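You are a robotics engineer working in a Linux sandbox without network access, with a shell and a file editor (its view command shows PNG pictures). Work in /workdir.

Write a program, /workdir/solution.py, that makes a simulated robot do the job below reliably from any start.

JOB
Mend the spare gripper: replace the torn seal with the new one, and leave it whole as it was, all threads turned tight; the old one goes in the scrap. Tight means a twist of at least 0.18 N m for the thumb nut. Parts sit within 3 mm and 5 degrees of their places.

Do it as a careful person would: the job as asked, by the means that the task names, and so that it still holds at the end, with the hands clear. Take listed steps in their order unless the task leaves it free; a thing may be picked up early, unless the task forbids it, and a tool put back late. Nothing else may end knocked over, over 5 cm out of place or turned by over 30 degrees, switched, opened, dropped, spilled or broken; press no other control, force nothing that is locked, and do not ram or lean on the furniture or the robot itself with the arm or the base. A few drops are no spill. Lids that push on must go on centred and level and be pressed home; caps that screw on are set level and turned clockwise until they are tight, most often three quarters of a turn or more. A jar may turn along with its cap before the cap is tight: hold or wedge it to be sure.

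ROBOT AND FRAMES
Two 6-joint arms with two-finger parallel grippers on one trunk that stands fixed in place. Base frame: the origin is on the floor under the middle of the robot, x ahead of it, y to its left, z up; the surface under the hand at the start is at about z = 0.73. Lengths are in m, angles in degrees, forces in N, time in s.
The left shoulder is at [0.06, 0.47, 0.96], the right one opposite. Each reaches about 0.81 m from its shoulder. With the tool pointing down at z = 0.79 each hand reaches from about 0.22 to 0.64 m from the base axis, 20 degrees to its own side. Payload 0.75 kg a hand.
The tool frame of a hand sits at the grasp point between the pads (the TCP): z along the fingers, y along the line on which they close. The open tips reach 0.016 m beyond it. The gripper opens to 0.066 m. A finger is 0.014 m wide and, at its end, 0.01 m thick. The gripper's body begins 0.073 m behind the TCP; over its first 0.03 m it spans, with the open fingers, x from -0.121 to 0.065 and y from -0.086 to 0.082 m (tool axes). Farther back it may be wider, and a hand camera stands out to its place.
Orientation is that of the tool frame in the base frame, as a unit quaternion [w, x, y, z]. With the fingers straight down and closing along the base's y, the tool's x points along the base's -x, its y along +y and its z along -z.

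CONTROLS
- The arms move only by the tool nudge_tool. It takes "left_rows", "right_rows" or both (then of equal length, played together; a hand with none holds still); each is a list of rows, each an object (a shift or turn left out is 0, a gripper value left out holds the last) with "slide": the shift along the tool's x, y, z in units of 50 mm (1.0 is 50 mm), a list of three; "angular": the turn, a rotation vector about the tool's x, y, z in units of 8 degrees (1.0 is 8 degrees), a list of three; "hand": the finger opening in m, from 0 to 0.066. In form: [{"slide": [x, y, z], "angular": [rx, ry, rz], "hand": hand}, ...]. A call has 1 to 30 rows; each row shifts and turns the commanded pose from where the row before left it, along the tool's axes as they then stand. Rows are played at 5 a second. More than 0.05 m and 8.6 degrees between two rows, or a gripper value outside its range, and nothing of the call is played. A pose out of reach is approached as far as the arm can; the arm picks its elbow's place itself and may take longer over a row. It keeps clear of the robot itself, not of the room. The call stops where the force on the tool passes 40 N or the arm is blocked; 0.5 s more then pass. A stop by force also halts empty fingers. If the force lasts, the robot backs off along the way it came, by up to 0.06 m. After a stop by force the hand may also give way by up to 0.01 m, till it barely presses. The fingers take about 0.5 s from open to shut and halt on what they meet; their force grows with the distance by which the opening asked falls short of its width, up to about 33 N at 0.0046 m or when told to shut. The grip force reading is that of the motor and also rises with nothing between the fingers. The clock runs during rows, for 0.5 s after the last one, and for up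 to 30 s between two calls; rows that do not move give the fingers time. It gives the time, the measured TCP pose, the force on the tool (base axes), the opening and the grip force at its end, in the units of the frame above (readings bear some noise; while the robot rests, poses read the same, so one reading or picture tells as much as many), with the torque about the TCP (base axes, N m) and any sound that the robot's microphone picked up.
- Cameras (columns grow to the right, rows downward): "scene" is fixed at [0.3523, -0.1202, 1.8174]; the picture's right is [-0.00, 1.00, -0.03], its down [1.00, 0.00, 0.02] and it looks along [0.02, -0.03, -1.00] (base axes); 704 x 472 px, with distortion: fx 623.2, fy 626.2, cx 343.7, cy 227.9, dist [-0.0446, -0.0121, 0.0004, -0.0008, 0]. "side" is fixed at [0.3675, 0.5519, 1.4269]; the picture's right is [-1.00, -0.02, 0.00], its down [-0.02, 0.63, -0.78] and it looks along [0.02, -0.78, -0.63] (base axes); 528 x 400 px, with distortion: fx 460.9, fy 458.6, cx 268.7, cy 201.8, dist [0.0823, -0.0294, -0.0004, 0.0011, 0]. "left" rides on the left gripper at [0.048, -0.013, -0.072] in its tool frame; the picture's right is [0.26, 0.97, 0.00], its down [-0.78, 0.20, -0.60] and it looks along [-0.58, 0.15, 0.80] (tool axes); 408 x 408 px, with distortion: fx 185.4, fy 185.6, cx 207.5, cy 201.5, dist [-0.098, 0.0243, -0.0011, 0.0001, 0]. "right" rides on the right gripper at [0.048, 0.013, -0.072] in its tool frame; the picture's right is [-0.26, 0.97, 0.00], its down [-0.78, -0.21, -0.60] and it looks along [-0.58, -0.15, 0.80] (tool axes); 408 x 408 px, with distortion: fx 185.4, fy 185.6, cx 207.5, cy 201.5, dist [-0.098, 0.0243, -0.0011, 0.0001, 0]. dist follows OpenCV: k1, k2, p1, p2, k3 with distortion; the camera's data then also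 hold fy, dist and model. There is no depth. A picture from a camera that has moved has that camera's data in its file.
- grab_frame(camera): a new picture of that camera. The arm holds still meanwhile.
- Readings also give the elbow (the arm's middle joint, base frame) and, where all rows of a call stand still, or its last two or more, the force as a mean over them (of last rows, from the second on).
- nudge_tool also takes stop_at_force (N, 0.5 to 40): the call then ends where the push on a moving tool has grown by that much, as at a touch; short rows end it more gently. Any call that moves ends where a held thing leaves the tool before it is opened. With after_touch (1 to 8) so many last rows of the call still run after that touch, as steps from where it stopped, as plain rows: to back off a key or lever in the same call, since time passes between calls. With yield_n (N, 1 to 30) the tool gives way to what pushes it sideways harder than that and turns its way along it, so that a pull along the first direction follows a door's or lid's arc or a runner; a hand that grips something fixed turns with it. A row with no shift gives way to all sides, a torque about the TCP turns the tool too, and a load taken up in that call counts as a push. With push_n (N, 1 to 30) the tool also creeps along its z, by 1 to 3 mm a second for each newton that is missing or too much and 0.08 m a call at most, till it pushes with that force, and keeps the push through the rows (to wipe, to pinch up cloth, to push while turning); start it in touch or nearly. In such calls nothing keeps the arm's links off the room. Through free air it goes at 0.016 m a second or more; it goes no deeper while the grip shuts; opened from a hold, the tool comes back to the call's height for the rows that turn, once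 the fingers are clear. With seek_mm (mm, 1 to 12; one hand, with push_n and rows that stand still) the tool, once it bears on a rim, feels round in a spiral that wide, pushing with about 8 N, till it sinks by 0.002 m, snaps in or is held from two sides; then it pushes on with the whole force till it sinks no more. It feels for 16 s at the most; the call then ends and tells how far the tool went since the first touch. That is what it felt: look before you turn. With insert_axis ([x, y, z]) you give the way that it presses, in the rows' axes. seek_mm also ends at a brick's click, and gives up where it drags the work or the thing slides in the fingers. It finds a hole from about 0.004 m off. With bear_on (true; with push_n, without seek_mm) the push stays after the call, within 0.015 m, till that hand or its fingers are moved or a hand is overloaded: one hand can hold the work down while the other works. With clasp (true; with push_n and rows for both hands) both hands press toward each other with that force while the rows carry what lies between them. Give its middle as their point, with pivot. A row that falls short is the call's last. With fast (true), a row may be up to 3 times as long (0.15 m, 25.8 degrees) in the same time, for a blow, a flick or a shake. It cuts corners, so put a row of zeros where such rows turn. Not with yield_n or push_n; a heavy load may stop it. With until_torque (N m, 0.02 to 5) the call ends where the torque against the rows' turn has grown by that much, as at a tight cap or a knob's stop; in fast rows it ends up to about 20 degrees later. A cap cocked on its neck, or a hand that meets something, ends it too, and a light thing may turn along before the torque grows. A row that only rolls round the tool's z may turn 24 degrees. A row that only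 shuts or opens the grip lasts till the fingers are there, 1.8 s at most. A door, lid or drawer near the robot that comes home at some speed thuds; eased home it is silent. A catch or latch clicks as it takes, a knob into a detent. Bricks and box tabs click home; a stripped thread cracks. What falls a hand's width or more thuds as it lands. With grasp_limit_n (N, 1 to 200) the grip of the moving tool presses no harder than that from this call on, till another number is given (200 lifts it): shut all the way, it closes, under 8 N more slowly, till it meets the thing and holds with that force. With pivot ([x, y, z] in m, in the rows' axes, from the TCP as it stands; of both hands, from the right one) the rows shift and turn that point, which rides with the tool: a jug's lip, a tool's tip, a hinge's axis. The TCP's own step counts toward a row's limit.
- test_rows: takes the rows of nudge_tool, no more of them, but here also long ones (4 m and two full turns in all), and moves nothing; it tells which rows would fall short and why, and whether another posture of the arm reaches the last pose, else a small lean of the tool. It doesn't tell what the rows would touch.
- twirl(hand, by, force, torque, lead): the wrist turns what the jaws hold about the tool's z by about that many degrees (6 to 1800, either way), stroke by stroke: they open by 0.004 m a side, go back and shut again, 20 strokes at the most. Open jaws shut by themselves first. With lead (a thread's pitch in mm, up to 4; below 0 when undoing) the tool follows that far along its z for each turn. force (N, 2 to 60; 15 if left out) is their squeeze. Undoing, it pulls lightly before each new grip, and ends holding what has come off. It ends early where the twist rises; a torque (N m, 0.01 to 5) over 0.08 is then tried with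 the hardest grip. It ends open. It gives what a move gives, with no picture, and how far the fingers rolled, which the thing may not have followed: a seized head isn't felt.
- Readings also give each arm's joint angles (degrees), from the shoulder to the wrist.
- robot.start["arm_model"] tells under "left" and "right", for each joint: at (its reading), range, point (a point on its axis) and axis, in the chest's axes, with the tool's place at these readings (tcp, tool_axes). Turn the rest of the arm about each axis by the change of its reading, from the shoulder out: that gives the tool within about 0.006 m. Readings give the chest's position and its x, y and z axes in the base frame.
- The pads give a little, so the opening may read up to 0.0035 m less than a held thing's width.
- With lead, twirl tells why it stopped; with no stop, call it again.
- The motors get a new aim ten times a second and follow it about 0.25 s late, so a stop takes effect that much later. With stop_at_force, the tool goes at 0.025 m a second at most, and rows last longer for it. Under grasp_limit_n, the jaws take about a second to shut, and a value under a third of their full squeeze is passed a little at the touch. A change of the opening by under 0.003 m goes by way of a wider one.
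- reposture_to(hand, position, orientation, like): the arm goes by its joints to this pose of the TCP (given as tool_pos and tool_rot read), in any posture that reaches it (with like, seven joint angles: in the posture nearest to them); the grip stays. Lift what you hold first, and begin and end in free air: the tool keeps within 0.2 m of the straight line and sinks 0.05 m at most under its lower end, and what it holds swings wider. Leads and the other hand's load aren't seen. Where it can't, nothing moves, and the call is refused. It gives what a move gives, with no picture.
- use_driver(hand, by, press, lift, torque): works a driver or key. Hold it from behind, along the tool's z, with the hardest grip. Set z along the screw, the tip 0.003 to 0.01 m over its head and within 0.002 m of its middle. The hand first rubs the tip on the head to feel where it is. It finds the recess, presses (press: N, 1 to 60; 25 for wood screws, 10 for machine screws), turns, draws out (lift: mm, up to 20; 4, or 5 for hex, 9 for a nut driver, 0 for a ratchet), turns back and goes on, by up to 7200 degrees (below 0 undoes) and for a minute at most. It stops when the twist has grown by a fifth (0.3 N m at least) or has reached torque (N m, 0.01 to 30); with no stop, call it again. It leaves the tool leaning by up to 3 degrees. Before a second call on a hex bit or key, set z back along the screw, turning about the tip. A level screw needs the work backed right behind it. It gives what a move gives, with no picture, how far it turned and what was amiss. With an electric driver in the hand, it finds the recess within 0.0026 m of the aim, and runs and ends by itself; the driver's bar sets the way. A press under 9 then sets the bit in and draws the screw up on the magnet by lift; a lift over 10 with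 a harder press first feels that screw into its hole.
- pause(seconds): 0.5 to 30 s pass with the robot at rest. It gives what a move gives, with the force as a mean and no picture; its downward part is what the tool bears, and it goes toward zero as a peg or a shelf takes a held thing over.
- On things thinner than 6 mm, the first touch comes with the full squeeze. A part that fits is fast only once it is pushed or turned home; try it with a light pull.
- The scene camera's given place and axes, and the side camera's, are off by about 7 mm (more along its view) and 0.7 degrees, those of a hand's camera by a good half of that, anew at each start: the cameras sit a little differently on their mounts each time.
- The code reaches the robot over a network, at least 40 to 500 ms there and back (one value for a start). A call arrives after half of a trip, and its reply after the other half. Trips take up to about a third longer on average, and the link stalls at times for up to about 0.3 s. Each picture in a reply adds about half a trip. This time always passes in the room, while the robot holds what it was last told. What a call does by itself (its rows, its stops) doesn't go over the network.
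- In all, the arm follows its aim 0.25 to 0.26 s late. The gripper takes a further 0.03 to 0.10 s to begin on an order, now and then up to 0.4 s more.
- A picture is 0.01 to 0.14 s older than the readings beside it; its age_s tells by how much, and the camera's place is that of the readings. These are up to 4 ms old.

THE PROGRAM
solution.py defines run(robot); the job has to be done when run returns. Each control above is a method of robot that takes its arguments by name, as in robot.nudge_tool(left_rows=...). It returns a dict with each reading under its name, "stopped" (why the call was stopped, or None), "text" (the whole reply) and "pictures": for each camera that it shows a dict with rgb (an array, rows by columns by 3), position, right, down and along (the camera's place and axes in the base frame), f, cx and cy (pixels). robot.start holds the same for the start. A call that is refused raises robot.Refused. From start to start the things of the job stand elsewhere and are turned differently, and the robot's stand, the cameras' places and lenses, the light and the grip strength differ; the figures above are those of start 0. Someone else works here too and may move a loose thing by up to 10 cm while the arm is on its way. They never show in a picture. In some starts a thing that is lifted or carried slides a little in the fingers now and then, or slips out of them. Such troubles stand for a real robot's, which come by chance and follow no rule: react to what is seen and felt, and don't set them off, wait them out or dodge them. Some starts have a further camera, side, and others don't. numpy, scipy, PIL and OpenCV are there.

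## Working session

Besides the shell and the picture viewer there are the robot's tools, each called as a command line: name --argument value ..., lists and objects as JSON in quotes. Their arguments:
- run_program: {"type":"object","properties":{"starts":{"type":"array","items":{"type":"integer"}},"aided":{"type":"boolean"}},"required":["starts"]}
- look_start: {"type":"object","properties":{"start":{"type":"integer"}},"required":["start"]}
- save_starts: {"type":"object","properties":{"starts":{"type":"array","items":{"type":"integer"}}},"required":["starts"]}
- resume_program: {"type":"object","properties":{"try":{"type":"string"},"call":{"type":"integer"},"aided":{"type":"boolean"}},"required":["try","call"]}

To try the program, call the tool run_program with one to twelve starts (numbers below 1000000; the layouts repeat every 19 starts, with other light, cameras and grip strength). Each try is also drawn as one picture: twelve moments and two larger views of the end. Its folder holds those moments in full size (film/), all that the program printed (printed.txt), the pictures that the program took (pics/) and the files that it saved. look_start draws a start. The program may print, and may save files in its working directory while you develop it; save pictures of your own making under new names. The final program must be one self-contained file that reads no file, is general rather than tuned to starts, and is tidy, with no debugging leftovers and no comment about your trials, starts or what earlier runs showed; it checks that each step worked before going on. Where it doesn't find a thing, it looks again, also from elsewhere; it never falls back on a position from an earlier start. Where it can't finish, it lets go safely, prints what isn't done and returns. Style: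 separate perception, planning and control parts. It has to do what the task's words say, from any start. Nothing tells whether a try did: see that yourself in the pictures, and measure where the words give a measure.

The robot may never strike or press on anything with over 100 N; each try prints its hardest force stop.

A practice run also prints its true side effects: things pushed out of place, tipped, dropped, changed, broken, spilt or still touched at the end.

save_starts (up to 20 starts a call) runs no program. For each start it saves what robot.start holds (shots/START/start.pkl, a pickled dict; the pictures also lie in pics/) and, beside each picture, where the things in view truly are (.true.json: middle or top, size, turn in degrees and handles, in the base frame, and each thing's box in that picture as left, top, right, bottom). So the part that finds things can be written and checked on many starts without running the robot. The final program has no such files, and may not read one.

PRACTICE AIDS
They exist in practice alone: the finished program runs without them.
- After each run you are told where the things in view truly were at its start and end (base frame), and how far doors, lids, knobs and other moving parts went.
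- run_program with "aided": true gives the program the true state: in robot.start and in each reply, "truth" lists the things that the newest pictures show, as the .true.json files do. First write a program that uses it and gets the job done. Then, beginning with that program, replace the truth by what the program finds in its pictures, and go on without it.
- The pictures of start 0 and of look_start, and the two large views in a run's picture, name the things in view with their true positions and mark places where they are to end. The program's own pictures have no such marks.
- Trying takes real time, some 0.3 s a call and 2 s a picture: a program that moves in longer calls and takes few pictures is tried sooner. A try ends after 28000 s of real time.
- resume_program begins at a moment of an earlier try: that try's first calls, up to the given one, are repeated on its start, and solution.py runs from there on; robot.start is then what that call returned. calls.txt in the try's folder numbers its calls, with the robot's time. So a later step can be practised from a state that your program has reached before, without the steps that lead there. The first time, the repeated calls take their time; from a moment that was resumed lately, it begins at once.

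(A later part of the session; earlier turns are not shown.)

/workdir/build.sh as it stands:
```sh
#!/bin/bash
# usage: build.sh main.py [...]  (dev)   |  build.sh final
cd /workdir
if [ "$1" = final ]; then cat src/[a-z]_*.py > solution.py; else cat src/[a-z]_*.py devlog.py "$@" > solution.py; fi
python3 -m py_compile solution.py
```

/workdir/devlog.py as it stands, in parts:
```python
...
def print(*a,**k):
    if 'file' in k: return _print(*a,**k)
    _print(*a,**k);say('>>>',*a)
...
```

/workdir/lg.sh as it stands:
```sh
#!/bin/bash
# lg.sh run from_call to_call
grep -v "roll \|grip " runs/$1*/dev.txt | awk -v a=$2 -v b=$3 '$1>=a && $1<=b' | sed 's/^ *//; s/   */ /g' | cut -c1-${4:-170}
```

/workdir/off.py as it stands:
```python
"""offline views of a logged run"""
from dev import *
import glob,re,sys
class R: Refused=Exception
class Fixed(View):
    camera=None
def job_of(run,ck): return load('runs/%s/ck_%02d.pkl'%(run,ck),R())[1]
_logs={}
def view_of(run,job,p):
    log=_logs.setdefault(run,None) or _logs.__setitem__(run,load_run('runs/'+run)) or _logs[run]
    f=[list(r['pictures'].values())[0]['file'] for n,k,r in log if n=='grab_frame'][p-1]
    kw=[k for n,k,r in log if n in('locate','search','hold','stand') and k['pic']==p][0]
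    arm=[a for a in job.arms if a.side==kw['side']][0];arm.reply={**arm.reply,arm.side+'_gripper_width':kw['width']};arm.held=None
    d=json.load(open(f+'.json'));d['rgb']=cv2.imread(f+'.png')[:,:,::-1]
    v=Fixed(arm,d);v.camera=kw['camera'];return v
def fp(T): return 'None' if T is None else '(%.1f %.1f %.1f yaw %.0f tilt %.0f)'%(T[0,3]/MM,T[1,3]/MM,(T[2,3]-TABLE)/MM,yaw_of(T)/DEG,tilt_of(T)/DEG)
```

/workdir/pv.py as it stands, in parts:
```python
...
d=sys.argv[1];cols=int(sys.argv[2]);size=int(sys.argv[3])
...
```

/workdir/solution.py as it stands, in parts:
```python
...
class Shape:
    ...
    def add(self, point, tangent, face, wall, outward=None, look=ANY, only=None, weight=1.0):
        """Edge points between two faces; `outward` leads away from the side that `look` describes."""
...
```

resume_program --try "runs/032_start103" --call 151 --aided true

```text
start 103: the program ran to its end; ended at 424 s after 17 calls; force stops 1, the hardest at 48 N; side effects: none; picture: runs/037_start103/film.png
truly, at the start (base frame, m): seal middle [0.448, 0.038, 0.749], turned -63.0 degrees; cover plate middle [0.414, -0.13, 0.856], turned -90.0 degrees; thumb nut middle [0.414, -0.067, 0.869], turned -90.0 degrees; gripper finger middle [0.414, -0.107, 0.901], turned -90.0 degrees; thumb nut middle [0.414, -0.193, 0.869], turned -90.0 degrees; gripper finger middle [0.414, -0.153, 0.901], turned 90.0 degrees; torn seal middle [0.414, -0.13, 0.847], turned -90.0 degrees; scrap top [0.389, -0.281, 0.733], turned -21.0 degrees; seal block middle [0.448, 0.038, 0.737], turned -63.0 degrees; scrap tray middle [0.389, -0.281, 0.745], turned -21.0 degrees
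truly, at the end (base frame, m): seal middle [0.448, 0.038, 0.749], turned -63.0 degrees; cover plate middle [0.566, -0.371, 0.734], turned -119.0 degrees; thumb nut middle [0.556, -0.493, 0.738], turned -140.0 degrees; gripper finger middle [0.427, -0.452, 0.769], turned -119.0 degrees; thumb nut middle [0.498, -0.52, 0.738], turned 25.0 degrees; gripper finger middle [0.308, -0.409, 0.769], turned 91.0 degrees; torn seal middle [0.303, -0.096, 0.735], turned -87.0 degrees; scrap top [0.389, -0.281, 0.733], turned -21.0 degrees; seal block middle [0.448, 0.038, 0.737], turned -63.0 degrees; scrap tray middle [0.389, -0.281, 0.745], turned -21.0 degrees; garnish board middle [0.349, 0.445, 0.803], turned 0.0 degrees; garnish board middle [0.349, 0.49, 0.803], turned 0.0 degrees; garnish board middle [0.349, 0.535, 0.803], turned 0.0 degrees; board block middle [0.349, 0.49, 0.743], turned -90.0 degrees; beaker middle [0.514, 0.445, 0.771], turned 90.0 degrees; leaflet middle [0.673, -0.024, 0.863], turned -95.0 degrees
Traceback (most recent call last):
  File "solution.py", line 2657, in main
    T=goal@inv(arm.held.T);h.travel(arm,shift(z=10*MM)@T);arm.glide((T,GENTLE),free=False)
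                           ~~~~~~~~^^^^^^^^^^^^^^^^^^^^^^
  File "solution.py", line 2081, in travel
    self.cross(arm, goal, opening, free)
    ~~~~~~~~~~^^^^^^^^^^^^^^^^^^^^^^^^^^
  File "solution.py", line 2565, in new
    r=old(self,*a,**k);f(self,r,a,k,_time.process_time()-t,(ROBOT.calls if ROBOT else 0)-n);return r
  File "solution.py", line 2089, in cross
    raise Trouble(f"the {arm.side} hand met something on its way")
<run_path>.Trouble: the right hand met something on its way

During handling of the above exception, another exception occurred:

Traceback (most recent call last):
  File "solution.py", line 2641, in run
    try: main(robot)
         ~~~~^^^^^^^
  File "solution.py", line 2662, in main
    except (Trouble,Missing) as e: say('>>> FAILED',e);h.recover(e)
                                                       ~~~~~~~~~^^^
  File "solution.py", line 2350, in recover
    return self.set_down(arm, goal)
           ~~~~~~~~~~~~~^^^^^^^^^^^
  File "solution.py", line 2186, in set_down
    return self.let_go(arm)
           ~~~~~~~~~~~^^^^^
  File "solution.py", line 2569, in new
    def new(self,*a,**k): f(self,a,k);return old(self,*a,**k)
                                             ~~~^^^^^^^^^^^^^
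  File "solution.py", line 2177, in let_go
    self.confirm(view, thing)
    ~~~~~~~~~~~~^^^^^^^^^^^^^
  File "solution.py", line 2128, in confirm
    raise Trouble(f"the {thing.name} is not where it was")
<run_path>.Trouble: the torn seal is not where it was
```

```bash
cd /workdir && ./lg.sh 037 0 999 200 | grep -v went | head -70
```

```text
151 0 CASE 54 0 0
151 0 plan right final cost 0.30 from (407.7 -130.4 110.6 yaw -0 tilt 0) tool (408.0 -80.4 123.1 yaw 90 lean 0) to (397.3 -281.6 5.6 yaw -111 tilt 0) tool (443.9 -299.7 18.1 yaw -21 lean 0) 1.6s
153 386 stand p1 right True m0.95/n328 innov [-0.1 -0.2 0.4 | -0.1 -0.1 0.0] 0.0s
157 394 settle True 2 miss [-0.3 -0.5 1.0 | 0.1 -0.3 0.1]
160 404 ! stopped in row 5 (right hand): the force on the tool passed its limit at 48 N (the readings are from after the stop); the commanded pose is now the measured one None
160 404 >>> FAILED the right hand met something on its way
165 419 let go (295.7 -85.4 10.4 yaw 1 tilt 1) F [-1.6 -4.5 14.1]
168 424 locate p2 torn seal None m0.50/n245 expected (295.6 -85.5 10.4 yaw 1 tilt 0) true-bel [ 7.39 -10.46 -10.39] tilt 0
168 424 >>> Traceback (most recent call last):
168 424 END 2 pictures
```

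```bash
cd /workdir && sed -i 's/^CASES=.*/CASES=[(-55,0,0),(-70,0,0),(0,70,0)]/' x_lean.py; ./build.sh x_lean.py
```

```text
(no output)
```

resume_program --try "runs/032_start103" --call 151 --aided true

```text
start 103: the program ran to its end; ended at 444 s after 21 calls; force stops 0; side effects: none; picture: runs/038_start103/film.png
truly, at the start (base frame, m): seal middle [0.448, 0.038, 0.749], turned -63.0 degrees; cover plate middle [0.414, -0.13, 0.856], turned -90.0 degrees; thumb nut middle [0.414, -0.067, 0.869], turned -90.0 degrees; gripper finger middle [0.414, -0.107, 0.901], turned -90.0 degrees; thumb nut middle [0.414, -0.193, 0.869], turned -90.0 degrees; gripper finger middle [0.414, -0.153, 0.901], turned 90.0 degrees; torn seal middle [0.414, -0.13, 0.847], turned -90.0 degrees; scrap top [0.389, -0.281, 0.733], turned -21.0 degrees; seal block middle [0.448, 0.038, 0.737], turned -63.0 degrees; scrap tray middle [0.389, -0.281, 0.745], turned -21.0 degrees
truly, at the end (base frame, m): seal middle [0.448, 0.038, 0.749], turned -63.0 degrees; cover plate middle [0.566, -0.371, 0.734], turned -119.0 degrees; thumb nut middle [0.556, -0.493, 0.738], turned -140.0 degrees; gripper finger middle [0.427, -0.452, 0.769], turned -119.0 degrees; thumb nut middle [0.498, -0.52, 0.738], turned 25.0 degrees; gripper finger middle [0.308, -0.409, 0.769], turned 91.0 degrees; torn seal middle [0.384, -0.305, 0.739], turned 155.0 degrees; scrap top [0.389, -0.281, 0.733], turned -20.0 degrees; scrap tray middle [0.389, -0.281, 0.745], turned -20.0 degrees; garnish board middle [0.349, 0.445, 0.803], turned 0.0 degrees; garnish board middle [0.349, 0.49, 0.803], turned 0.0 degrees; garnish board middle [0.349, 0.535, 0.803], turned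 0.0 degrees; board block middle [0.349, 0.49, 0.743], turned -90.0 degrees; beaker middle [0.514, 0.445, 0.771], turned 90.0 degrees; seal block middle [0.448, 0.038, 0.737], turned -63.0 degrees; leaflet middle [0.673, -0.024, 0.863], turned -95.0 degrees
```

```bash
cd /workdir && ./lg.sh 038 0 999 200 | grep -v went | head -70
```

```text
151 0 CASE -55 0 0
151 0 plan right final cost 0.30 from (407.7 -130.4 110.6 yaw -0 tilt 0) tool (408.0 -80.4 123.1 yaw 90 lean 0) to (397.3 -281.6 5.6 yaw -111 tilt 0) tool (443.9 -299.7 18.1 yaw -21 lean 0) 1.5s
153 386 stand p1 right True m0.96/n319 innov [-0.1 -0.1 0.4 | -0.1 -0.1 0.0] 0.0s
162 406 !! LAID [('torn seal', [0.373, -0.324, 0.756], 159.0, 44), ('scrap tray', [0.389, -0.281, 0.745], -21.0, 0)]
162 406 CHECKPOINT 05
162 406 BRING torn seal tray
164 410 search p3 scrap tray () None m0.69/n147 m0.69/n147 m0.26/n151 0.2s
164 410 search p3 torn seal (False,) None m0.39/n340 m0.35/n304 m0.32/n343 0.5s
164 410 search p3 torn seal (True,) (365.0 -327.1 19.8 yaw -111 tilt 46) m0.78/n337 m0.78/n337 m0.78/n337 true-bel [ 6.75 -0.23 2.76] tilt 44 4.7s
164 410 plan NONE 0.0s
164 410 push right jaws (365.0 -327.1 19.8 yaw -111 tilt 46) (340.0 -369.2 49.7 yaw -120 lean 0) (367.0 -322.5 49.7 yaw -120 lean 0) 5.4s
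166 426 locate p4 torn seal (364.5 -330.0 22.0 yaw -111 tilt 46) m0.92/n322 [3.5 0.6 -0.5 | -0.3 0.3 0.0] true-bel [7.2 2.63 0.54] tilt 44
171 442 search p5 scrap tray () (382.9 -280.5 -2.4 yaw 69 tilt 0) m0.96/n139 m0.96/n139 m0.28/n143 true-bel [ 6.11 -0.46 2.43] tilt 0 0.2s
171 442 search p5 torn seal (False,) (378.0 -304.5 -1.0 yaw 65 tilt 0) m0.76/n340 m0.45/n324 m0.43/n324 true-bel [ 5.98 -0.47 4.98] tilt 0 0.5s
172 442 !! END [('torn seal', [0.384, -0.305, 0.739], 155.0, 0), ('scrap tray', [0.389, -0.281, 0.745], -20.0, 0)]
172 442 CASE -70 0 0
172 442 plan NONE 0.1s
172 442 no plan
172 442 END 6 pictures
```

```bash
cd /workdir && ls runs | tail -4 && cat src/b_vision.py
```

```text
035_start22
036_start103
037_start103
038_start103


# ----------------------------------------------------------------------------
# Perception: pictures, shapes and the edge fit
# ----------------------------------------------------------------------------

class Picture:
    """One camera picture with its lens and the pose that was reported for it."""

    def __init__(self, data):
        self.rgb = np.ascontiguousarray(data["rgb"][:, :, :3], np.uint8)
        self.height, self.width = self.rgb.shape[:2]
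        self.K = np.array([[data["f"], 0, data["cx"]], [0, data.get("fy", data["f"]), data["cy"]], [0, 0, 1.0]])
        self.dist = np.array(data.get("dist", np.zeros(5)), float)
        axes = np.array([data["right"], data["down"], data["along"]], float).T
        self.reported = pose(data["position"], Rotation.from_matrix(axes).as_matrix())
        self.lab = self._balanced_lab()
        smooth = cv2.GaussianBlur(self.lab, (0, 0), 0.6)
        self.dx = cv2.Scharr(smooth, cv2.CV_32F, 1, 0, scale=1 / 32)
        self.dy = cv2.Scharr(smooth, cv2.CV_32F, 0, 1, scale=1 / 32)

    def _balanced_lab(self):
        """Lab colours, scaled so that the bench and the walls come out a fixed neutral grey."""
        rgb = self.rgb.astype(np.float32) / 255
        flat = rgb[::3, ::3].reshape(-1, 3)
        top, low = flat.max(1), flat.min(1)
        plain = (top - low < 0.33 * top) & (top < 0.98) & (top > 0.45 * np.percentile(top, 90))
        grey = np.median(flat[plain] if plain.sum() > 50 else flat, 0) + 1e-3
        self.balanced = rgb * (0.62 / grey).astype(np.float32)
        return cv2.cvtColor(np.clip(self.balanced, 0, 1), cv2.COLOR_RGB2Lab)

    def project(self, points):
        """Pixels of points given in the camera's frame."""
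        z = np.maximum(points[..., 2], 1e-4)
        x, y = np.clip(points[..., 0] / z, -3, 3), np.clip(points[..., 1] / z, -3, 3)
        k1, k2, p1, p2, k3 = self.dist
        r2 = x * x + y * y
        bounded = np.minimum(r2, 2.0 * (self.width / self.K[0, 0]) ** 2 / 3)
        radial = 1 + bounded * (k1 + bounded * (k2 + bounded * k3))
        u = x * radial + 2 * p1 * x * y + p2 * (r2 + 2 * x * x)
        v = y * radial + 2 * p2 * x * y + p1 * (r2 + 2 * y * y)
        return np.stack([u * self.K[0, 0] + self.K[0, 2], v * self.K[1, 1] + self.K[1, 2]], -1)

    def rays(self, pixels):
        """Directions (z = 1) in the camera's frame through the given pixels."""
        pixels = np.asarray(pixels, float).reshape(-1, 1, 2)
        stop = (cv2.TERM_CRITERIA_COUNT, 20, 0)
        xy = cv2.undistortPointsIter(pixels, self.K, self.dist, None, None, stop)[:, 0]
        return np.c_[xy, np.ones(len(xy))]

    def inside(self, pixels, border=2):
        u, v = pixels[..., 0], pixels[..., 1]
        return (u > border) & (v > border) & (u < self.width - 1 - border) & (v < self.height - 1 - border)

    @staticmethod
    def sample(image, pixels):
        grid = np.atleast_3d(pixels.T).T.astype(np.float32) if pixels.ndim == 2 else pixels.astype(np.float32)
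        values = cv2.remap(image, grid[..., 0], grid[..., 1], cv2.INTER_LINEAR, borderMode=cv2.BORDER_REPLICATE)
        return values[0] if pixels.ndim == 2 else values


# What an edge looks like: the direction, in Lab, in which the inside differs from the outside.
ANY = (0.0, 0.0, 0.0)
DARK = (-1.0, 0.0, 0.0)
LIGHT = (1.0, 0.0, 0.0)
YELLOW = (0.0, 0.1, 1.0)
BLUE = (0.0, 0.0, -1.0)
NAVY = (-0.7, 0.0, -0.7)
RED = (0.0, 1.0, 0.3)


class Shape:
    """Edge samples of a rigid thing, and the convex solids with which it hides others."""

    FIELDS = ("point", "tangent", "face", "wall", "outward", "look", "outline_only", "crease_only", "weight")

    def __init__(self):
        self.samples = {name: [] for name in self.FIELDS}
        self.solids = []
        self.corners = []

    def add(self, point, tangent, face, wall, outward=None, look=ANY, only=None, weight=1.0):
        """Edge points between two faces; `outward` leads away from the side that `look` describes."""
        count = len(point)
        outward = wall if outward is None else outward
        for name, value in zip(self.FIELDS[:6], (point, unit(tangent), unit(face), unit(wall), unit(outward), look)):
            self.samples[name].append(np.broadcast_to(np.asarray(value, float), (count, 3)))
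        for name, value in zip(self.FIELDS[6:], (only == "outline", only == "crease", weight)):
            self.samples[name].append(np.full(count, value))

    def line(self, a, b, face, wall, pitch=2.5 * MM, **options):
        a, b = np.asarray(a, float), np.asarray(b, float)
        count = max(2, round(float(np.linalg.norm(b - a)) / pitch))
        t = (np.arange(count)[:, None] + 1) / (count + 1)
        self.add(a + t * (b - a), b - a, face, wall, **options)

    def circle(self, centre, radius, up, hole=False, count=32, **options):
        angle = (np.arange(count) + 0.5) * 2 * np.pi / count
        radial = np.c_[np.cos(angle), np.sin(angle), np.zeros(count)]
        wall = -radial if hole else radial
        face = np.array([0, 0, up])
        self.add(np.asarray(centre) + radius * radial, np.cross([0, 0, 1], radial), face,
                 face if hole else wall, outward=-wall if hole else None, **options)

    def opening(self, centre, half_x, half_y, **options):
        """The rim of a rectangular hole in a face that looks up."""
        signs = np.array([[1, 1, 0], [-1, 1, 0], [-1, -1, 0], [1, -1, 0]])
        corner = np.asarray(centre) + signs * [half_x, half_y, 0]
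        for k in range(4):
            outward = signs[k] + signs[(k + 1) % 4]
            self.line(corner[k], corner[(k + 1) % 4], (0, 0, 1), (0, 0, 1), outward=outward, **options)

    def solid(self, corners):
        corners = np.asarray(corners, float)
        self.solids.append(np.unique(np.round(ConvexHull(corners).equations, 7), axis=0))
        self.corners.append(corners)

    def block(self, low, high, z0, z1, top=None, edges="tsb", hides=True, **options):
        """A box, or with `top` a tapered one; `edges` picks its top, side and bottom edges."""
        def ring(lo, hi, z):
            return np.array([[hi[0], hi[1], z], [lo[0], hi[1], z], [lo[0], lo[1], z], [hi[0], lo[1], z]])
        under, over = ring(low, high, z0), ring(*(top or (low, high)), z1)
        walls = [np.cross(under[(k + 1) % 4] - under[k], over[k] - under[k]) for k in range(4)]
        for k in range(4):
            following = (k + 1) % 4
            if "t" in edges:
                self.line(over[k], over[following], (0, 0, 1), walls[k], **options)
            if "b" in edges:
                self.line(under[k], under[following], (0, 0, -1), walls[k], **options)
            if "s" in edges:
                self.line(under[k], over[k], walls[k - 1], walls[k], **options)
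        if hides:
            self.solid(np.r_[under, over])

    def cylinder(self, centre, radius, z0, z1):
        angle = np.arange(12) * np.pi / 6
        ring = np.asarray(centre) + radius * np.c_[np.cos(angle), np.sin(angle)]
        self.solid(np.r_[np.c_[ring, np.full(12, z0)], np.c_[ring, np.full(12, z1)]])

    def include(self, other, T=np.eye(4), edges=True):
        if edges:
            for name in self.FIELDS:
                value = getattr(other, name)
                if name == "point":
                    value = apply(T, value)
                elif name in ("tangent", "face", "wall", "outward"):
                    value = value @ T[:3, :3].T
                self.samples[name].append(value)
        for corners in other.corners:
            self.solid(apply(T, corners))
        return self

    def done(self):
        for name, parts in self.samples.items():
            setattr(self, name, np.concatenate(parts) if parts else np.zeros((0, 3)))
        most = max(map(len, self.solids))
        self.planes = np.array([np.resize(planes, (most, 4)) for planes in self.solids], np.float32).transpose(1, 0, 2)
        return self

    def thinned(self, count):
        """A copy with at most so many samples."""
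        thin = Shape()
        thin.planes = self.planes
        for name in self.FIELDS:
            setattr(thin, name, getattr(self, name)[::len(self.point) // count + 1])
        return thin

    def hides(self, eye, points, margin=0.0):
        """Which of the points cannot be seen from the eye; all in the shape's frame."""
        start = np.float32(self.planes[..., :3] @ eye + self.planes[..., 3] - margin)[..., None]
        rate = self.planes[..., :3] @ np.float32(points - eye).T + np.float32(1e-12)
        crossing = -start / rate
        enter = np.where(rate < 0, crossing, 0).max(0)
        leave = np.where(rate < 0, 1, crossing).min(0)
        return (np.maximum(enter, 0) < np.minimum(leave, 1)).any(0)


class Outline:
    """The visible edge samples of a shape at pose T in the camera's frame, and how they move with it."""

    def __init__(self, picture, shape, T, blockers=(), spacing=1.5):
        eye = inv(T)[:3, 3]
        sight = unit(eye - shape.point)
        grazing = 0.4 * np.all(shape.face == shape.wall, 1)
        front_face = np.sum(sight * shape.face, 1) > grazing
        front_wall = np.sum(sight * shape.wall, 1) > grazing
        keep = front_face | front_wall
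        keep &= ~(shape.outline_only & front_face & front_wall)
        keep &= ~(shape.crease_only & (front_face != front_wall))
        seen = apply(T, shape.point)
        pixel = picture.project(seen)
        keep &= picture.inside(pixel, 3) & (seen[:, 2] > 0.01)
        index = np.flatnonzero(keep)
        index = index[~shape.hides(eye, shape.point[index], -0.15 * MM)]
        for blocker, place, margin in blockers:
            back = inv(place)
            index = index[~blocker.hides(back[:3, 3], apply(back, seen[index]), margin)]
        R, point = T[:3, :3], shape.point[index]
        seen, pixel = seen[index], pixel[index]
        lens = np.stack([(picture.project(seen + 1e-5 * axis) - pixel) / 1e-5 for axis in R.T], -1)

        def flow(direction):
            return np.einsum("nij,nj->ni", lens, direction[index])

        along = flow(shape.tangent)
        normal = unit(along[:, ::-1] * [1, -1])
        outline = (front_face != front_wall)[index, None]
        away = np.where(outline, flow(shape.face + shape.wall), flow(shape.outward))
        normal *= np.where(np.sum(normal * away, 1) < 0, -1, 1)[:, None]
        pull = np.einsum("ni,nij->nj", normal, lens)
        self.index, self.pixel, self.normal = index, pixel, normal
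        self.jacobian = np.c_[pull, np.cross(point, pull)]
        self.look = shape.look[index]
        self.weight = shape.weight[index] * np.clip(np.linalg.norm(along, axis=1) * 2.5 * MM / spacing, 0.1, 1)


class EdgeEvidence:
    """Colour steps found across each sample of an outline, within `reach` pixels."""

    PITCH = 0.5
    FAINT, CLEAR = 0.8, 3.0

    def __init__(self, picture, outline, reach):
        self.outline = outline
        self.offset = np.arange(-reach, reach + 0.01, self.PITCH)
        normal = outline.normal[:, None]
        tangent = normal[..., ::-1] * [1, -1]
        grid = outline.pixel[:, None] + self.offset[None, :, None] * normal
        dx = sum(picture.sample(picture.dx, grid + side * tangent) for side in (-0.7, 0.7)) / 2
        dy = sum(picture.sample(picture.dy, grid + side * tangent) for side in (-0.7, 0.7)) / 2
        across = dx * normal[..., :1] + dy * normal[..., 1:]
        lengthwise = dx * tangent[..., :1] + dy * tangent[..., 1:]
        look = outline.look[:, None]
        free = ~outline.look.any(1)[:, None]
        strength = np.where(free, np.linalg.norm(across, axis=2), -np.sum(across * look, 2))
        askew = np.where(free, np.linalg.norm(lengthwise, axis=2), np.abs(np.sum(lengthwise * look, 2)))
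        before, here, after = strength[:, :-2], strength[:, 1:-1], strength[:, 2:]
        peak = (here > before) & (here >= after) & (here > self.FAINT)
        straight = np.clip(2 - 3.5 * askew[:, 1:-1] / np.maximum(here, 1e-6), 0, 1)
        excess = np.maximum(here - self.FAINT, 0)
        quality = np.where(peak, straight * excess / (excess + self.CLEAR), 0)
        where = self.offset[1:-1] + self.PITCH * 0.5 * (before - after) / np.minimum(before - 2 * here + after, -1e-9)
        best = np.argsort(-quality, 1)[:, :max(3, int(reach // 2) + 2)]
        self.quality = np.take_along_axis(quality, best, 1)
        self.where = np.where(self.quality > 0, np.take_along_axis(where, best, 1), 1e3)

    def support(self, moved, sigma):
        """Support from each candidate step when the samples have moved so many pixels."""
        return self.quality * np.exp(-0.5 * ((self.where - moved[..., None]) / sigma) ** 2)

    def score(self, moved, sigma):
        return np.log1p(self.support(moved, sigma).max(-1) / 0.15) @ self.outline.weight

    def equations(self, moved, sigma):
        """Weights and aims (pixels) of the samples for one step of the robust fit."""
        support = self.support(moved, sigma)
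        share = support / (support.sum(1, keepdims=True) + 0.1)
        total = share.sum(1)
        return total * self.outline.weight, (share * self.where).sum(1) / np.maximum(total, 1e-9)


class Fit:
    """A shape's pose in the camera's frame, its covariance and how well the picture bears it out."""

    def __init__(self, T, covariance, information=np.zeros((6, 6)), match=0.0, count=0.0, score=0.0):
        self.T, self.covariance, self.information = T, covariance, information
        self.match, self.count, self.score = match, count, score


EDGE_NOISE = 0.9


def settle_edges(evidence, twist, prior_twist, prior_information, sigmas):
    """Robust least squares on linearised edges; returns the twist and the edges' information."""
    J = evidence.outline.jacobian
    for sigma in sigmas:
        weight, aim = evidence.equations(J @ twist, sigma)
        weight = weight / max(EDGE_NOISE, sigma) ** 2
        information = J.T @ (J * weight[:, None])
        twist = np.linalg.solve(information + prior_information,
                                J.T @ (weight * aim) + prior_information @ prior_twist)
    return twist, information


def polish(picture, shape, T, prior, prior_information, blockers, rounds=2):
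    """Draws the shape onto the nearest edges."""
    for _ in range(rounds):
        outline = Outline(picture, shape, T, blockers)
        if len(outline.index) < 6:
            return None
        evidence = EdgeEvidence(picture, outline, 3.5)
        twist, information = settle_edges(evidence, np.zeros(6), gap(T, prior), prior_information, (1.0, 0.8, 0.6, 0.6))
        T = T @ step(twist)
    moved = outline.jacobian @ twist
    off = gap(prior, T)
    count = outline.weight.sum()
    match = (evidence.support(moved, 0.8).max(1) > 0.12) @ outline.weight / count
    score = 0.5 * (evidence.score(moved, 0.7) - 0.35 * count) - 0.5 * off @ prior_information @ off
    return Fit(T, np.linalg.inv(information + prior_information), information, match, count, score)


def fit_shape(picture, shape, prior, covariance, blockers=(), tries=4):
    """The most likely pose of a shape near a prior one, both in the camera's frame; None if out of sight."""
    outline = Outline(picture, shape, prior, blockers)
    if len(outline.index) < 6:
        return None
    J = outline.jacobian
    prior_information = np.linalg.inv(covariance)
    doubt = np.percentile(np.sqrt(np.einsum("ni,ij,nj->n", J, covariance, J)), 80)
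    evidence = EdgeEvidence(picture, outline, float(np.clip(np.ceil(2.5 * doubt + 2), 4, 16)))
    normal = np.random.default_rng(0).standard_normal((300, 6))
    normal[0] = 0
    twists = normal @ np.linalg.cholesky(covariance).T
    coarse = float(np.clip(0.4 * doubt, 1.0, 2.5))
    ranking = np.argsort(-(0.5 * evidence.score(twists @ J.T, coarse) - 0.25 * np.sum(normal ** 2, 1)))
    found = []
    for k in [0, *ranking[:3 * tries]]:
        twist, _ = settle_edges(evidence, twists[k], np.zeros(6), prior_information, np.geomspace(coarse, 0.7, 6))
        found.append((0.5 * evidence.score(J @ twist, 0.8) - 0.5 * twist @ prior_information @ twist, twist))
    distinct = []
    for _, twist in sorted(found, key=lambda entry: -entry[0]):
        if all(np.abs(J @ (twist - other)).max() > 1.0 for other in distinct):
            distinct.append(twist)
    fits = [polish(picture, shape, prior @ step(twist), prior, prior_information, blockers)
            for twist in distinct[:tries]]
    return max((fit for fit in fits if fit), key=lambda fit: fit.score, default=None)


class TopView(Picture):
    """A picture redrawn on the table's plane, as if its camera had looked straight down."""

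    CELL = 2 * MM
    WAYS = 16

    def __init__(self, picture, camera, level, low, high):
        eye = camera[:3, 3]
        x, y = np.meshgrid(np.arange(low[0], high[0], self.CELL), np.arange(low[1], high[1], self.CELL), indexing="ij")
        seen = apply(inv(camera), np.stack([x, y, np.full_like(x, level)], -1))
        pixel = picture.project(seen)
        self.valid = picture.inside(pixel) & (seen[..., 2] > 0.02)
        self.grain = np.linalg.norm(seen, axis=2) ** 1.5 / np.sqrt(eye[2] - level) / picture.K[0, 0]
        self.camera = pose(eye, [[0, 1, 0], [1, 0, 0], [0, 0, -1]])
        self.height, self.width = x.shape
        focal, (row, column) = (eye[2] - level) / self.CELL, (eye[:2] - low) / self.CELL
        self.K = np.array([[focal, 0, column], [0, focal, row], [0, 0, 1]])
        self.lab = picture.sample(cv2.GaussianBlur(picture.lab, (0, 0), 0.6), pixel)
        smooth = cv2.GaussianBlur(self.lab, (0, 0), 0.7)
        gain = np.clip(self.grain / self.CELL, 1, 3).astype(np.float32)[..., None]
        self.dx = cv2.Scharr(smooth, cv2.CV_32F, 1, 0, scale=1 / 32) * gain
        self.dy = cv2.Scharr(smooth, cv2.CV_32F, 0, 1, scale=1 / 32) * gain

    def project(self, points):
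        return points[..., :2] / np.maximum(points[..., 2:], 1e-4) * self.K[0, 0] + self.K[:2, 2]

    def inside(self, pixels, border=0):
        return np.ones(pixels.shape[:-1], bool)

    def answers(self, look, slack):
        """For each way that an edge with this look may face, how well each cell speaks for one nearby."""
        maps = []
        for angle in np.arange(self.WAYS) * 2 * np.pi / self.WAYS:
            c, s = np.float32([np.cos(angle), np.sin(angle)])
            across, lengthwise = self.dx * c + self.dy * s, self.dy * c - self.dx * s
            if any(look):
                strength, askew = -across @ np.float32(look), np.abs(lengthwise @ np.float32(look))
            else:
                strength, askew = np.linalg.norm(across, axis=2), np.linalg.norm(lengthwise, axis=2)
            excess = np.maximum(strength - 0.7, 0)
            quality = excess / (excess + 1.5) * np.clip(2 - 3.2 * askew / np.maximum(strength, 1e-6), 0, 1)
            maps.append(cv2.GaussianBlur(cv2.dilate(quality, disc(slack / self.CELL)), (0, 0), 0.8))
        clutter = cv2.blur(np.mean(maps, 0), (15, 15))
        return (np.array(maps) - clutter - 0.15) * self.valid


def disc(radius):
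    side = 2 * int(round(radius)) + 1
    return cv2.getStructuringElement(cv2.MORPH_ELLIPSE, (side, side))


def sweep(top, shape, rests, tiles, slack):
    """Slides a shape, in each of the rests, over the tiles; returns the best pose on each, best first."""
    shape = shape.thinned(260)
    looks, layer = np.unique(shape.look, axis=0, return_inverse=True)
    maps = np.concatenate([top.answers(look, slack) for look in looks])
    back, found = inv(top.camera), []
    for centre, half in tiles:
        steps = np.arange(-half, half + 1e-6, 1.5 * slack)
        for rest in rests:
            T = shift(*centre) @ rest
            outline = Outline(top, shape, back @ T)
            index, normal = outline.index, outline.normal
            way = np.round(np.arctan2(normal[:, 1], normal[:, 0]) * top.WAYS / (2 * np.pi)).astype(int) % top.WAYS
            moved = top.K[0, 0] / apply(back @ T, shape.point[index])[:, 2:] * steps
            columns, rows = np.round(outline.pixel.T[..., None] + moved).astype(int)
            votes = maps[(layer.ravel()[index] * top.WAYS + way)[:, None, None],
                         np.clip(rows, 0, top.height - 1)[:, :, None], np.clip(columns, 0, top.width - 1)[:, None]]
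            score = np.tensordot(outline.weight / (outline.weight.sum() + 1e-9), votes, 1)
            row, column = np.unravel_index(score.argmax(), score.shape)
            found.append((score[row, column], shift(steps[row], steps[column]) @ T))
    return [T for _, T in sorted(found, key=lambda entry: -entry[0])]
```

```bash
cd /workdir && cat src/d_calibration.py src/e_kinematics.py; awk 'length>120 {print FILENAME": "FNR": "length}' src/*.py
```

```text
# ----------------------------------------------------------------------------
# Perception: where the hands truly are
# ----------------------------------------------------------------------------

class Calibration:
    """Kalman filter over each arm's joint offsets and local error, and the place of the spare gripper."""

    BLOCK = {"left": 0, "right": 12}
    STAND = slice(24, 28)
    LOCAL = spread(1.0, 0.22)
    JITTER = spread(0.35, 0.06)

    def __init__(self, linkages, angles):
        self.linkages = linkages
        self.state = np.zeros(28)
        self.covariance = np.eye(28)
        self.anchor = {}
        for side, first in self.BLOCK.items():
            lever = linkages[side].jacobian(angles[side])[:3]
            information = np.eye(6) / (2.5 * DEG) ** 2 + lever.T @ lever / (10 * MM) ** 2
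            self.covariance[first:first + 6, first:first + 6] = np.linalg.inv(information)
            self.covariance[first + 6:first + 12, first + 6:first + 12] = self.LOCAL
            self.anchor[side] = linkages[side].tool(angles[side])

    def place_stand(self, T):
        self.state[self.STAND] = *T[:3, 3], yaw_of(T)
        self.covariance[self.STAND, :] = self.covariance[:, self.STAND] = 0
        self.covariance[self.STAND, self.STAND] = np.diag([0.05, 0.05, 0.005, 10 * DEG]) ** 2

    def stand(self, state=None):
        x, y, z, yaw = (self.state if state is None else state)[self.STAND]
        return upright((x, y, z), yaw)

    def offsets(self, side):
        return self.state[self.BLOCK[side]:][:6]

    def _local(self, side, read, state):
        """The local error, which fades with the distance from where it was seen."""
        away = gap(self.anchor[side], read)
        keep = np.exp(-np.linalg.norm(away[:3]) / 0.25 - np.linalg.norm(away[3:]) / (150 * DEG))
        return keep, keep * state[self.BLOCK[side] + 6:][:6]

    def true_tool(self, side, q, state=None):
        state = self.state if state is None else state
        linkage = self.linkages[side]
        T = linkage.tool(q + state[self.BLOCK[side]:][:6])
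        _, local = self._local(side, linkage.tool(q), state)
        return pose(T[:3, 3] + local[:3], rot(local[3:]) @ T[:3, :3])

    def angles_for(self, side, T):
        """The angles that the motors read when the tool truly is at T."""
        linkage, offsets = self.linkages[side], self.offsets(side)
        _, local = self._local(side, linkage.tool(linkage.angles(T) - offsets), self.state)
        return linkage.angles(pose(T[:3, 3] - local[:3], rot(-local[3:]) @ T[:3, :3])) - offsets

    def move_anchor(self, side, q):
        read = self.linkages[side].tool(q)
        keep, local = self._local(side, read, self.state)
        part = slice(self.BLOCK[side] + 6, self.BLOCK[side] + 12)
        self.state[part] = local
        self.covariance[part, :] *= keep
        self.covariance[:, part] *= keep
        self.covariance[part, part] += (1 - keep ** 2) * self.LOCAL
        self.anchor[side] = read

    def _linearise(self, side, q, mount, state):
        def seen(values):
            return inv(self.true_tool(side, q, values) @ mount) @ self.stand(values)
        T = seen(state)
        slope = np.zeros((6, 28))
        for k in [*range(self.BLOCK[side], self.BLOCK[side] + 12), *range(24, 28)]:
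            slope[:, k] = gap(T, seen(state + 1e-4 * np.eye(28)[k])) / 1e-4
        carry = adjoint(inv(mount @ T))
        return T, slope, carry @ self.JITTER @ carry.T

    def expect(self, side, q, mount):
        """The spare gripper's expected pose in a hand camera's frame, and its covariance."""
        self.move_anchor(side, q)
        T, slope, jitter = self._linearise(side, q, mount, self.state)
        return T, slope @ self.covariance @ slope.T + jitter

    def update(self, side, q, mount, fit):
        self.move_anchor(side, q)
        state = self.state.copy()
        noise = np.linalg.inv(fit.information + np.linalg.inv(spread(200, 60)))
        for _ in range(3):
            T, slope, jitter = self._linearise(side, q, mount, state)
            gain = self.covariance @ slope.T @ np.linalg.inv(slope @ self.covariance @ slope.T + jitter + noise)
            state = self.state + gain @ (gap(T, fit.T) + slope @ (state - self.state))
        self.state = state
        self.covariance -= gain @ slope @ self.covariance
        self.covariance = (self.covariance + self.covariance.T) / 2


# ----------------------------------------------------------------------------
# Planning: the arms' geometry
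# ----------------------------------------------------------------------------

def about_y(angle):
    c, s = np.cos(angle), np.sin(angle)
    return np.array([[c, 0, s], [0, 1, 0], [-s, 0, c]])


def about_z(angle):
    c, s = np.cos(angle), np.sin(angle)
    return np.array([[c, -s, 0], [s, c, 0], [0, 0, 1]])


class Linkage:
    """An arm's six angles: waist, shoulder (from upright), elbow, forearm roll, wrist bend and wrist roll."""

    def __init__(self, model, chest):
        points, tcp = apply(chest, model["point"]), apply(chest, model["tcp"])
        self.shoulder = points[1]
        self.upper, self.fore, self.hand = np.linalg.norm(np.diff([*points[[1, 3, 5]], tcp], axis=0), axis=1)
        axes = Rotation.from_matrix(chest[:3, :3] @ np.array(model["tool_axes"]).T).as_matrix()
        joints = [0, 1, 3, 4, 5, 6]
        zero = self.angles(pose(tcp, axes)) - np.array(model["at"])[joints] * DEG
        self.limits = np.array(model["range"])[joints] * DEG + (zero * [0, 1, 1, 0, 1, 0])[:, None]

    def chain(self, q):
        """The tool's pose, and a point on and the direction of each joint's axis."""
        waist = about_z(q[0])
        upper, fore = waist @ about_y(q[1]), waist @ about_y(q[1] + q[2])
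        rolled = fore @ about_z(q[3])
        tool = rolled @ about_y(q[4]) @ about_z(q[5])
        elbow = self.shoulder + self.upper * upper[:, 2]
        wrist = elbow + self.fore * fore[:, 2]
        points = np.array([self.shoulder, self.shoulder, elbow, wrist, wrist, wrist])
        axes = np.array([waist[:, 2], waist[:, 1], waist[:, 1], fore[:, 2], rolled[:, 1], tool[:, 2]])
        return pose(wrist + self.hand * tool[:, 2], tool), points, axes

    def tool(self, q):
        return self.chain(q)[0]

    def jacobian(self, q, point=None):
        T, points, axes = self.chain(q)
        return np.r_[np.cross(axes, (T[:3, 3] if point is None else point) - points).T, axes.T]

    def angles(self, T):
        """The elbow-up angles for a pose of the tool; the arm is stretched out if that lies too far."""
        x, y, z = T[:3, 3] - self.hand * T[:3, 2] - self.shoulder
        waist, out = np.arctan2(y, x), np.hypot(x, y)
        cosine = (out * out + z * z - self.upper ** 2 - self.fore ** 2) / (2 * self.upper * self.fore)
        elbow = np.arccos(np.clip(cosine, -1, 1))
        shoulder = np.arctan2(out, z) - np.arctan2(self.fore * np.sin(elbow), self.upper + self.fore * np.cos(elbow))
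        R = (about_z(waist) @ about_y(shoulder + elbow)).T @ T[:3, :3]
        return np.array([waist, shoulder, elbow, np.arctan2(R[1, 2], R[0, 2]),
                         np.arccos(np.clip(R[2, 2], -1, 1)), np.arctan2(R[2, 1], -R[2, 0])])

    def room(self, q):
        """The least angle by which a posture keeps from a joint's stop, a stretched elbow or a straight wrist."""
        stops = np.minimum(q - self.limits[:, 0], self.limits[:, 1] - q).min()
        return min(stops, q[2] - 14 * DEG, q[4] - 14 * DEG, 110 * DEG - abs(q[3]))


def lean_and_yaw(T):
    """Splits a tool's turn into a yaw about the upright and a lean from pointing straight down."""
    axis = np.cross((0, 0, -1), T[:3, 2])
    lean = unit(axis) * np.arctan2(np.linalg.norm(axis), -T[2, 2])
    return lean, yaw_of(turn(*-lean) @ T @ inv(FLIP))


def trace(start, end, angles_for, pace):
    """Poses a row apart on the straight line to the end, rolling the way that the wrist allows."""
    (lean0, yaw0), (lean1, yaw1) = lean_and_yaw(start), lean_and_yaw(end)
    joints = angles_for(end) - angles_for(start)
    spin = joints[0] - joints[5] + wrap(yaw1 - yaw0 - joints[0] + joints[5])
    line = end[:3, 3] - start[:3, 3]
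    count = max(np.linalg.norm(line) / pace, np.hypot(spin, 1.5 * np.linalg.norm(lean1 - lean0)) / (7.8 * DEG))
    return [pose(start[:3, 3] + part * line, rot(lean0 + part * (lean1 - lean0)) @ about_z(yaw0 + part * spin)) @ FLIP
            for part in np.linspace(0, 1, int(np.ceil(count + 1e-9)) + 1)[1:]]


def eased(path):
    """The path smoothed so that it starts and ends gently."""
    padded = np.r_[path[:1], path, path[-1:], path[-1:]]
    return (padded[:-2] + padded[1:-1] + padded[2:]) / 3
src/d_zeyes.py: 25: 127
src/f_planning.py: 285: 157
src/f_planning.py: 298: 125
src/f_rake.py: 102: 127
src/g_arm.py: 45: 122
src/g_arm.py: 218: 121
src/h_skills.py: 150: 122
src/h_skills.py: 214: 123
src/z_job.py: 50: 133
```

```bash
cd /workdir && ./build.sh final && python3 - <<'E'
import ast,re,collections
s=open('solution.py').read();t=ast.parse(s)
loads=collections.Counter()
for n in ast.walk(t):
    if isinstance(n,ast.Name) and isinstance(n.ctx,ast.Load): loads[n.id]+=1
    if isinstance(n,ast.Attribute) and isinstance(n.ctx,ast.Load): loads[n.attr]+=1
defs=set()
for n in ast.walk(t):
    if isinstance(n,(ast.FunctionDef,ast.ClassDef)): defs.add(n.name)
    if isinstance(n,ast.Name) and isinstance(n.ctx,ast.Store): defs.add(n.id)
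    if isinstance(n,ast.Attribute) and isinstance(n.ctx,ast.Store): defs.add(n.attr)
    if isinstance(n,ast.alias): defs.add(n.asname or n.name)
print('unused',sorted(d for d in defs if not loads[d] and not d.startswith('__')))
# parameters with defaults that are never passed by keyword; unused args/locals
for f in ast.walk(t):
    if isinstance(f,ast.FunctionDef):
        used={n.id for n in ast.walk(f) if isinstance(n,ast.Name) and isinstance(n.ctx,ast.Load)}
        names=[a.arg for a in f.args.args]+[n.id for n in ast.walk(f) if isinstance(n,ast.Name) and isinstance(n.ctx,ast.Store)]
        un=[a for a in names if a not in used and a not in('self','_')]
        if un: print(f.name,'unused',un)
        args=[a.arg for a in f.args.args if a.arg!='self']
        for i,a in list(enumerate(args))[len(args)-len(f.args.defaults):] if f.args.defaults else []:
            calls=[c for c in ast.walk(t) if isinstance(c,ast.Call) and (getattr(c.func,'id',None)==f.name or getattr(c.func,'attr',None)==f.name)]
            if f.name!='__init__' and not any(len(c.args)>i or any(isinstance(x,ast.Starred) for x in c.args) or any(k.arg in(a,None) for k in c.keywords) for c in calls): print(f.name,'default never passed',a)
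E
grep -n "crease\|weight=\|balanced\|Fit(" solution.py | cut -c1-150; grep -n "Fit(\|LIGHT\|\.rays\|balanced" devlog.py dev.py off.py pv.py
```

```text
unused ['LIGHT', '_', 'rays']
wrap default never passed period
polish default never passed rounds
fit_shape default never passed tries
tiles_round default never passed half
block default never passed hides
include default never passed edges
inside unused ['border']
sight_stand default never passed without
travel default never passed free
113:        self.lab = self._balanced_lab()
118:    def _balanced_lab(self):
125:        self.balanced = rgb * (0.62 / grey).astype(np.float32)
126:        return cv2.cvtColor(np.clip(self.balanced, 0, 1), cv2.COLOR_RGB2Lab)
171:    FIELDS = ("point", "tangent", "face", "wall", "outward", "look", "outline_only", "crease_only", "weight")
178:    def add(self, point, tangent, face, wall, outward=None, look=ANY, only=None, weight=1.0):
184:        for name, value in zip(self.FIELDS[6:], (only == "outline", only == "crease", weight)):
285:        keep &= ~(shape.crease_only & (front_face != front_wall))
395:    return Fit(T, np.linalg.inv(information + prior_information), information, match, count, score)
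```

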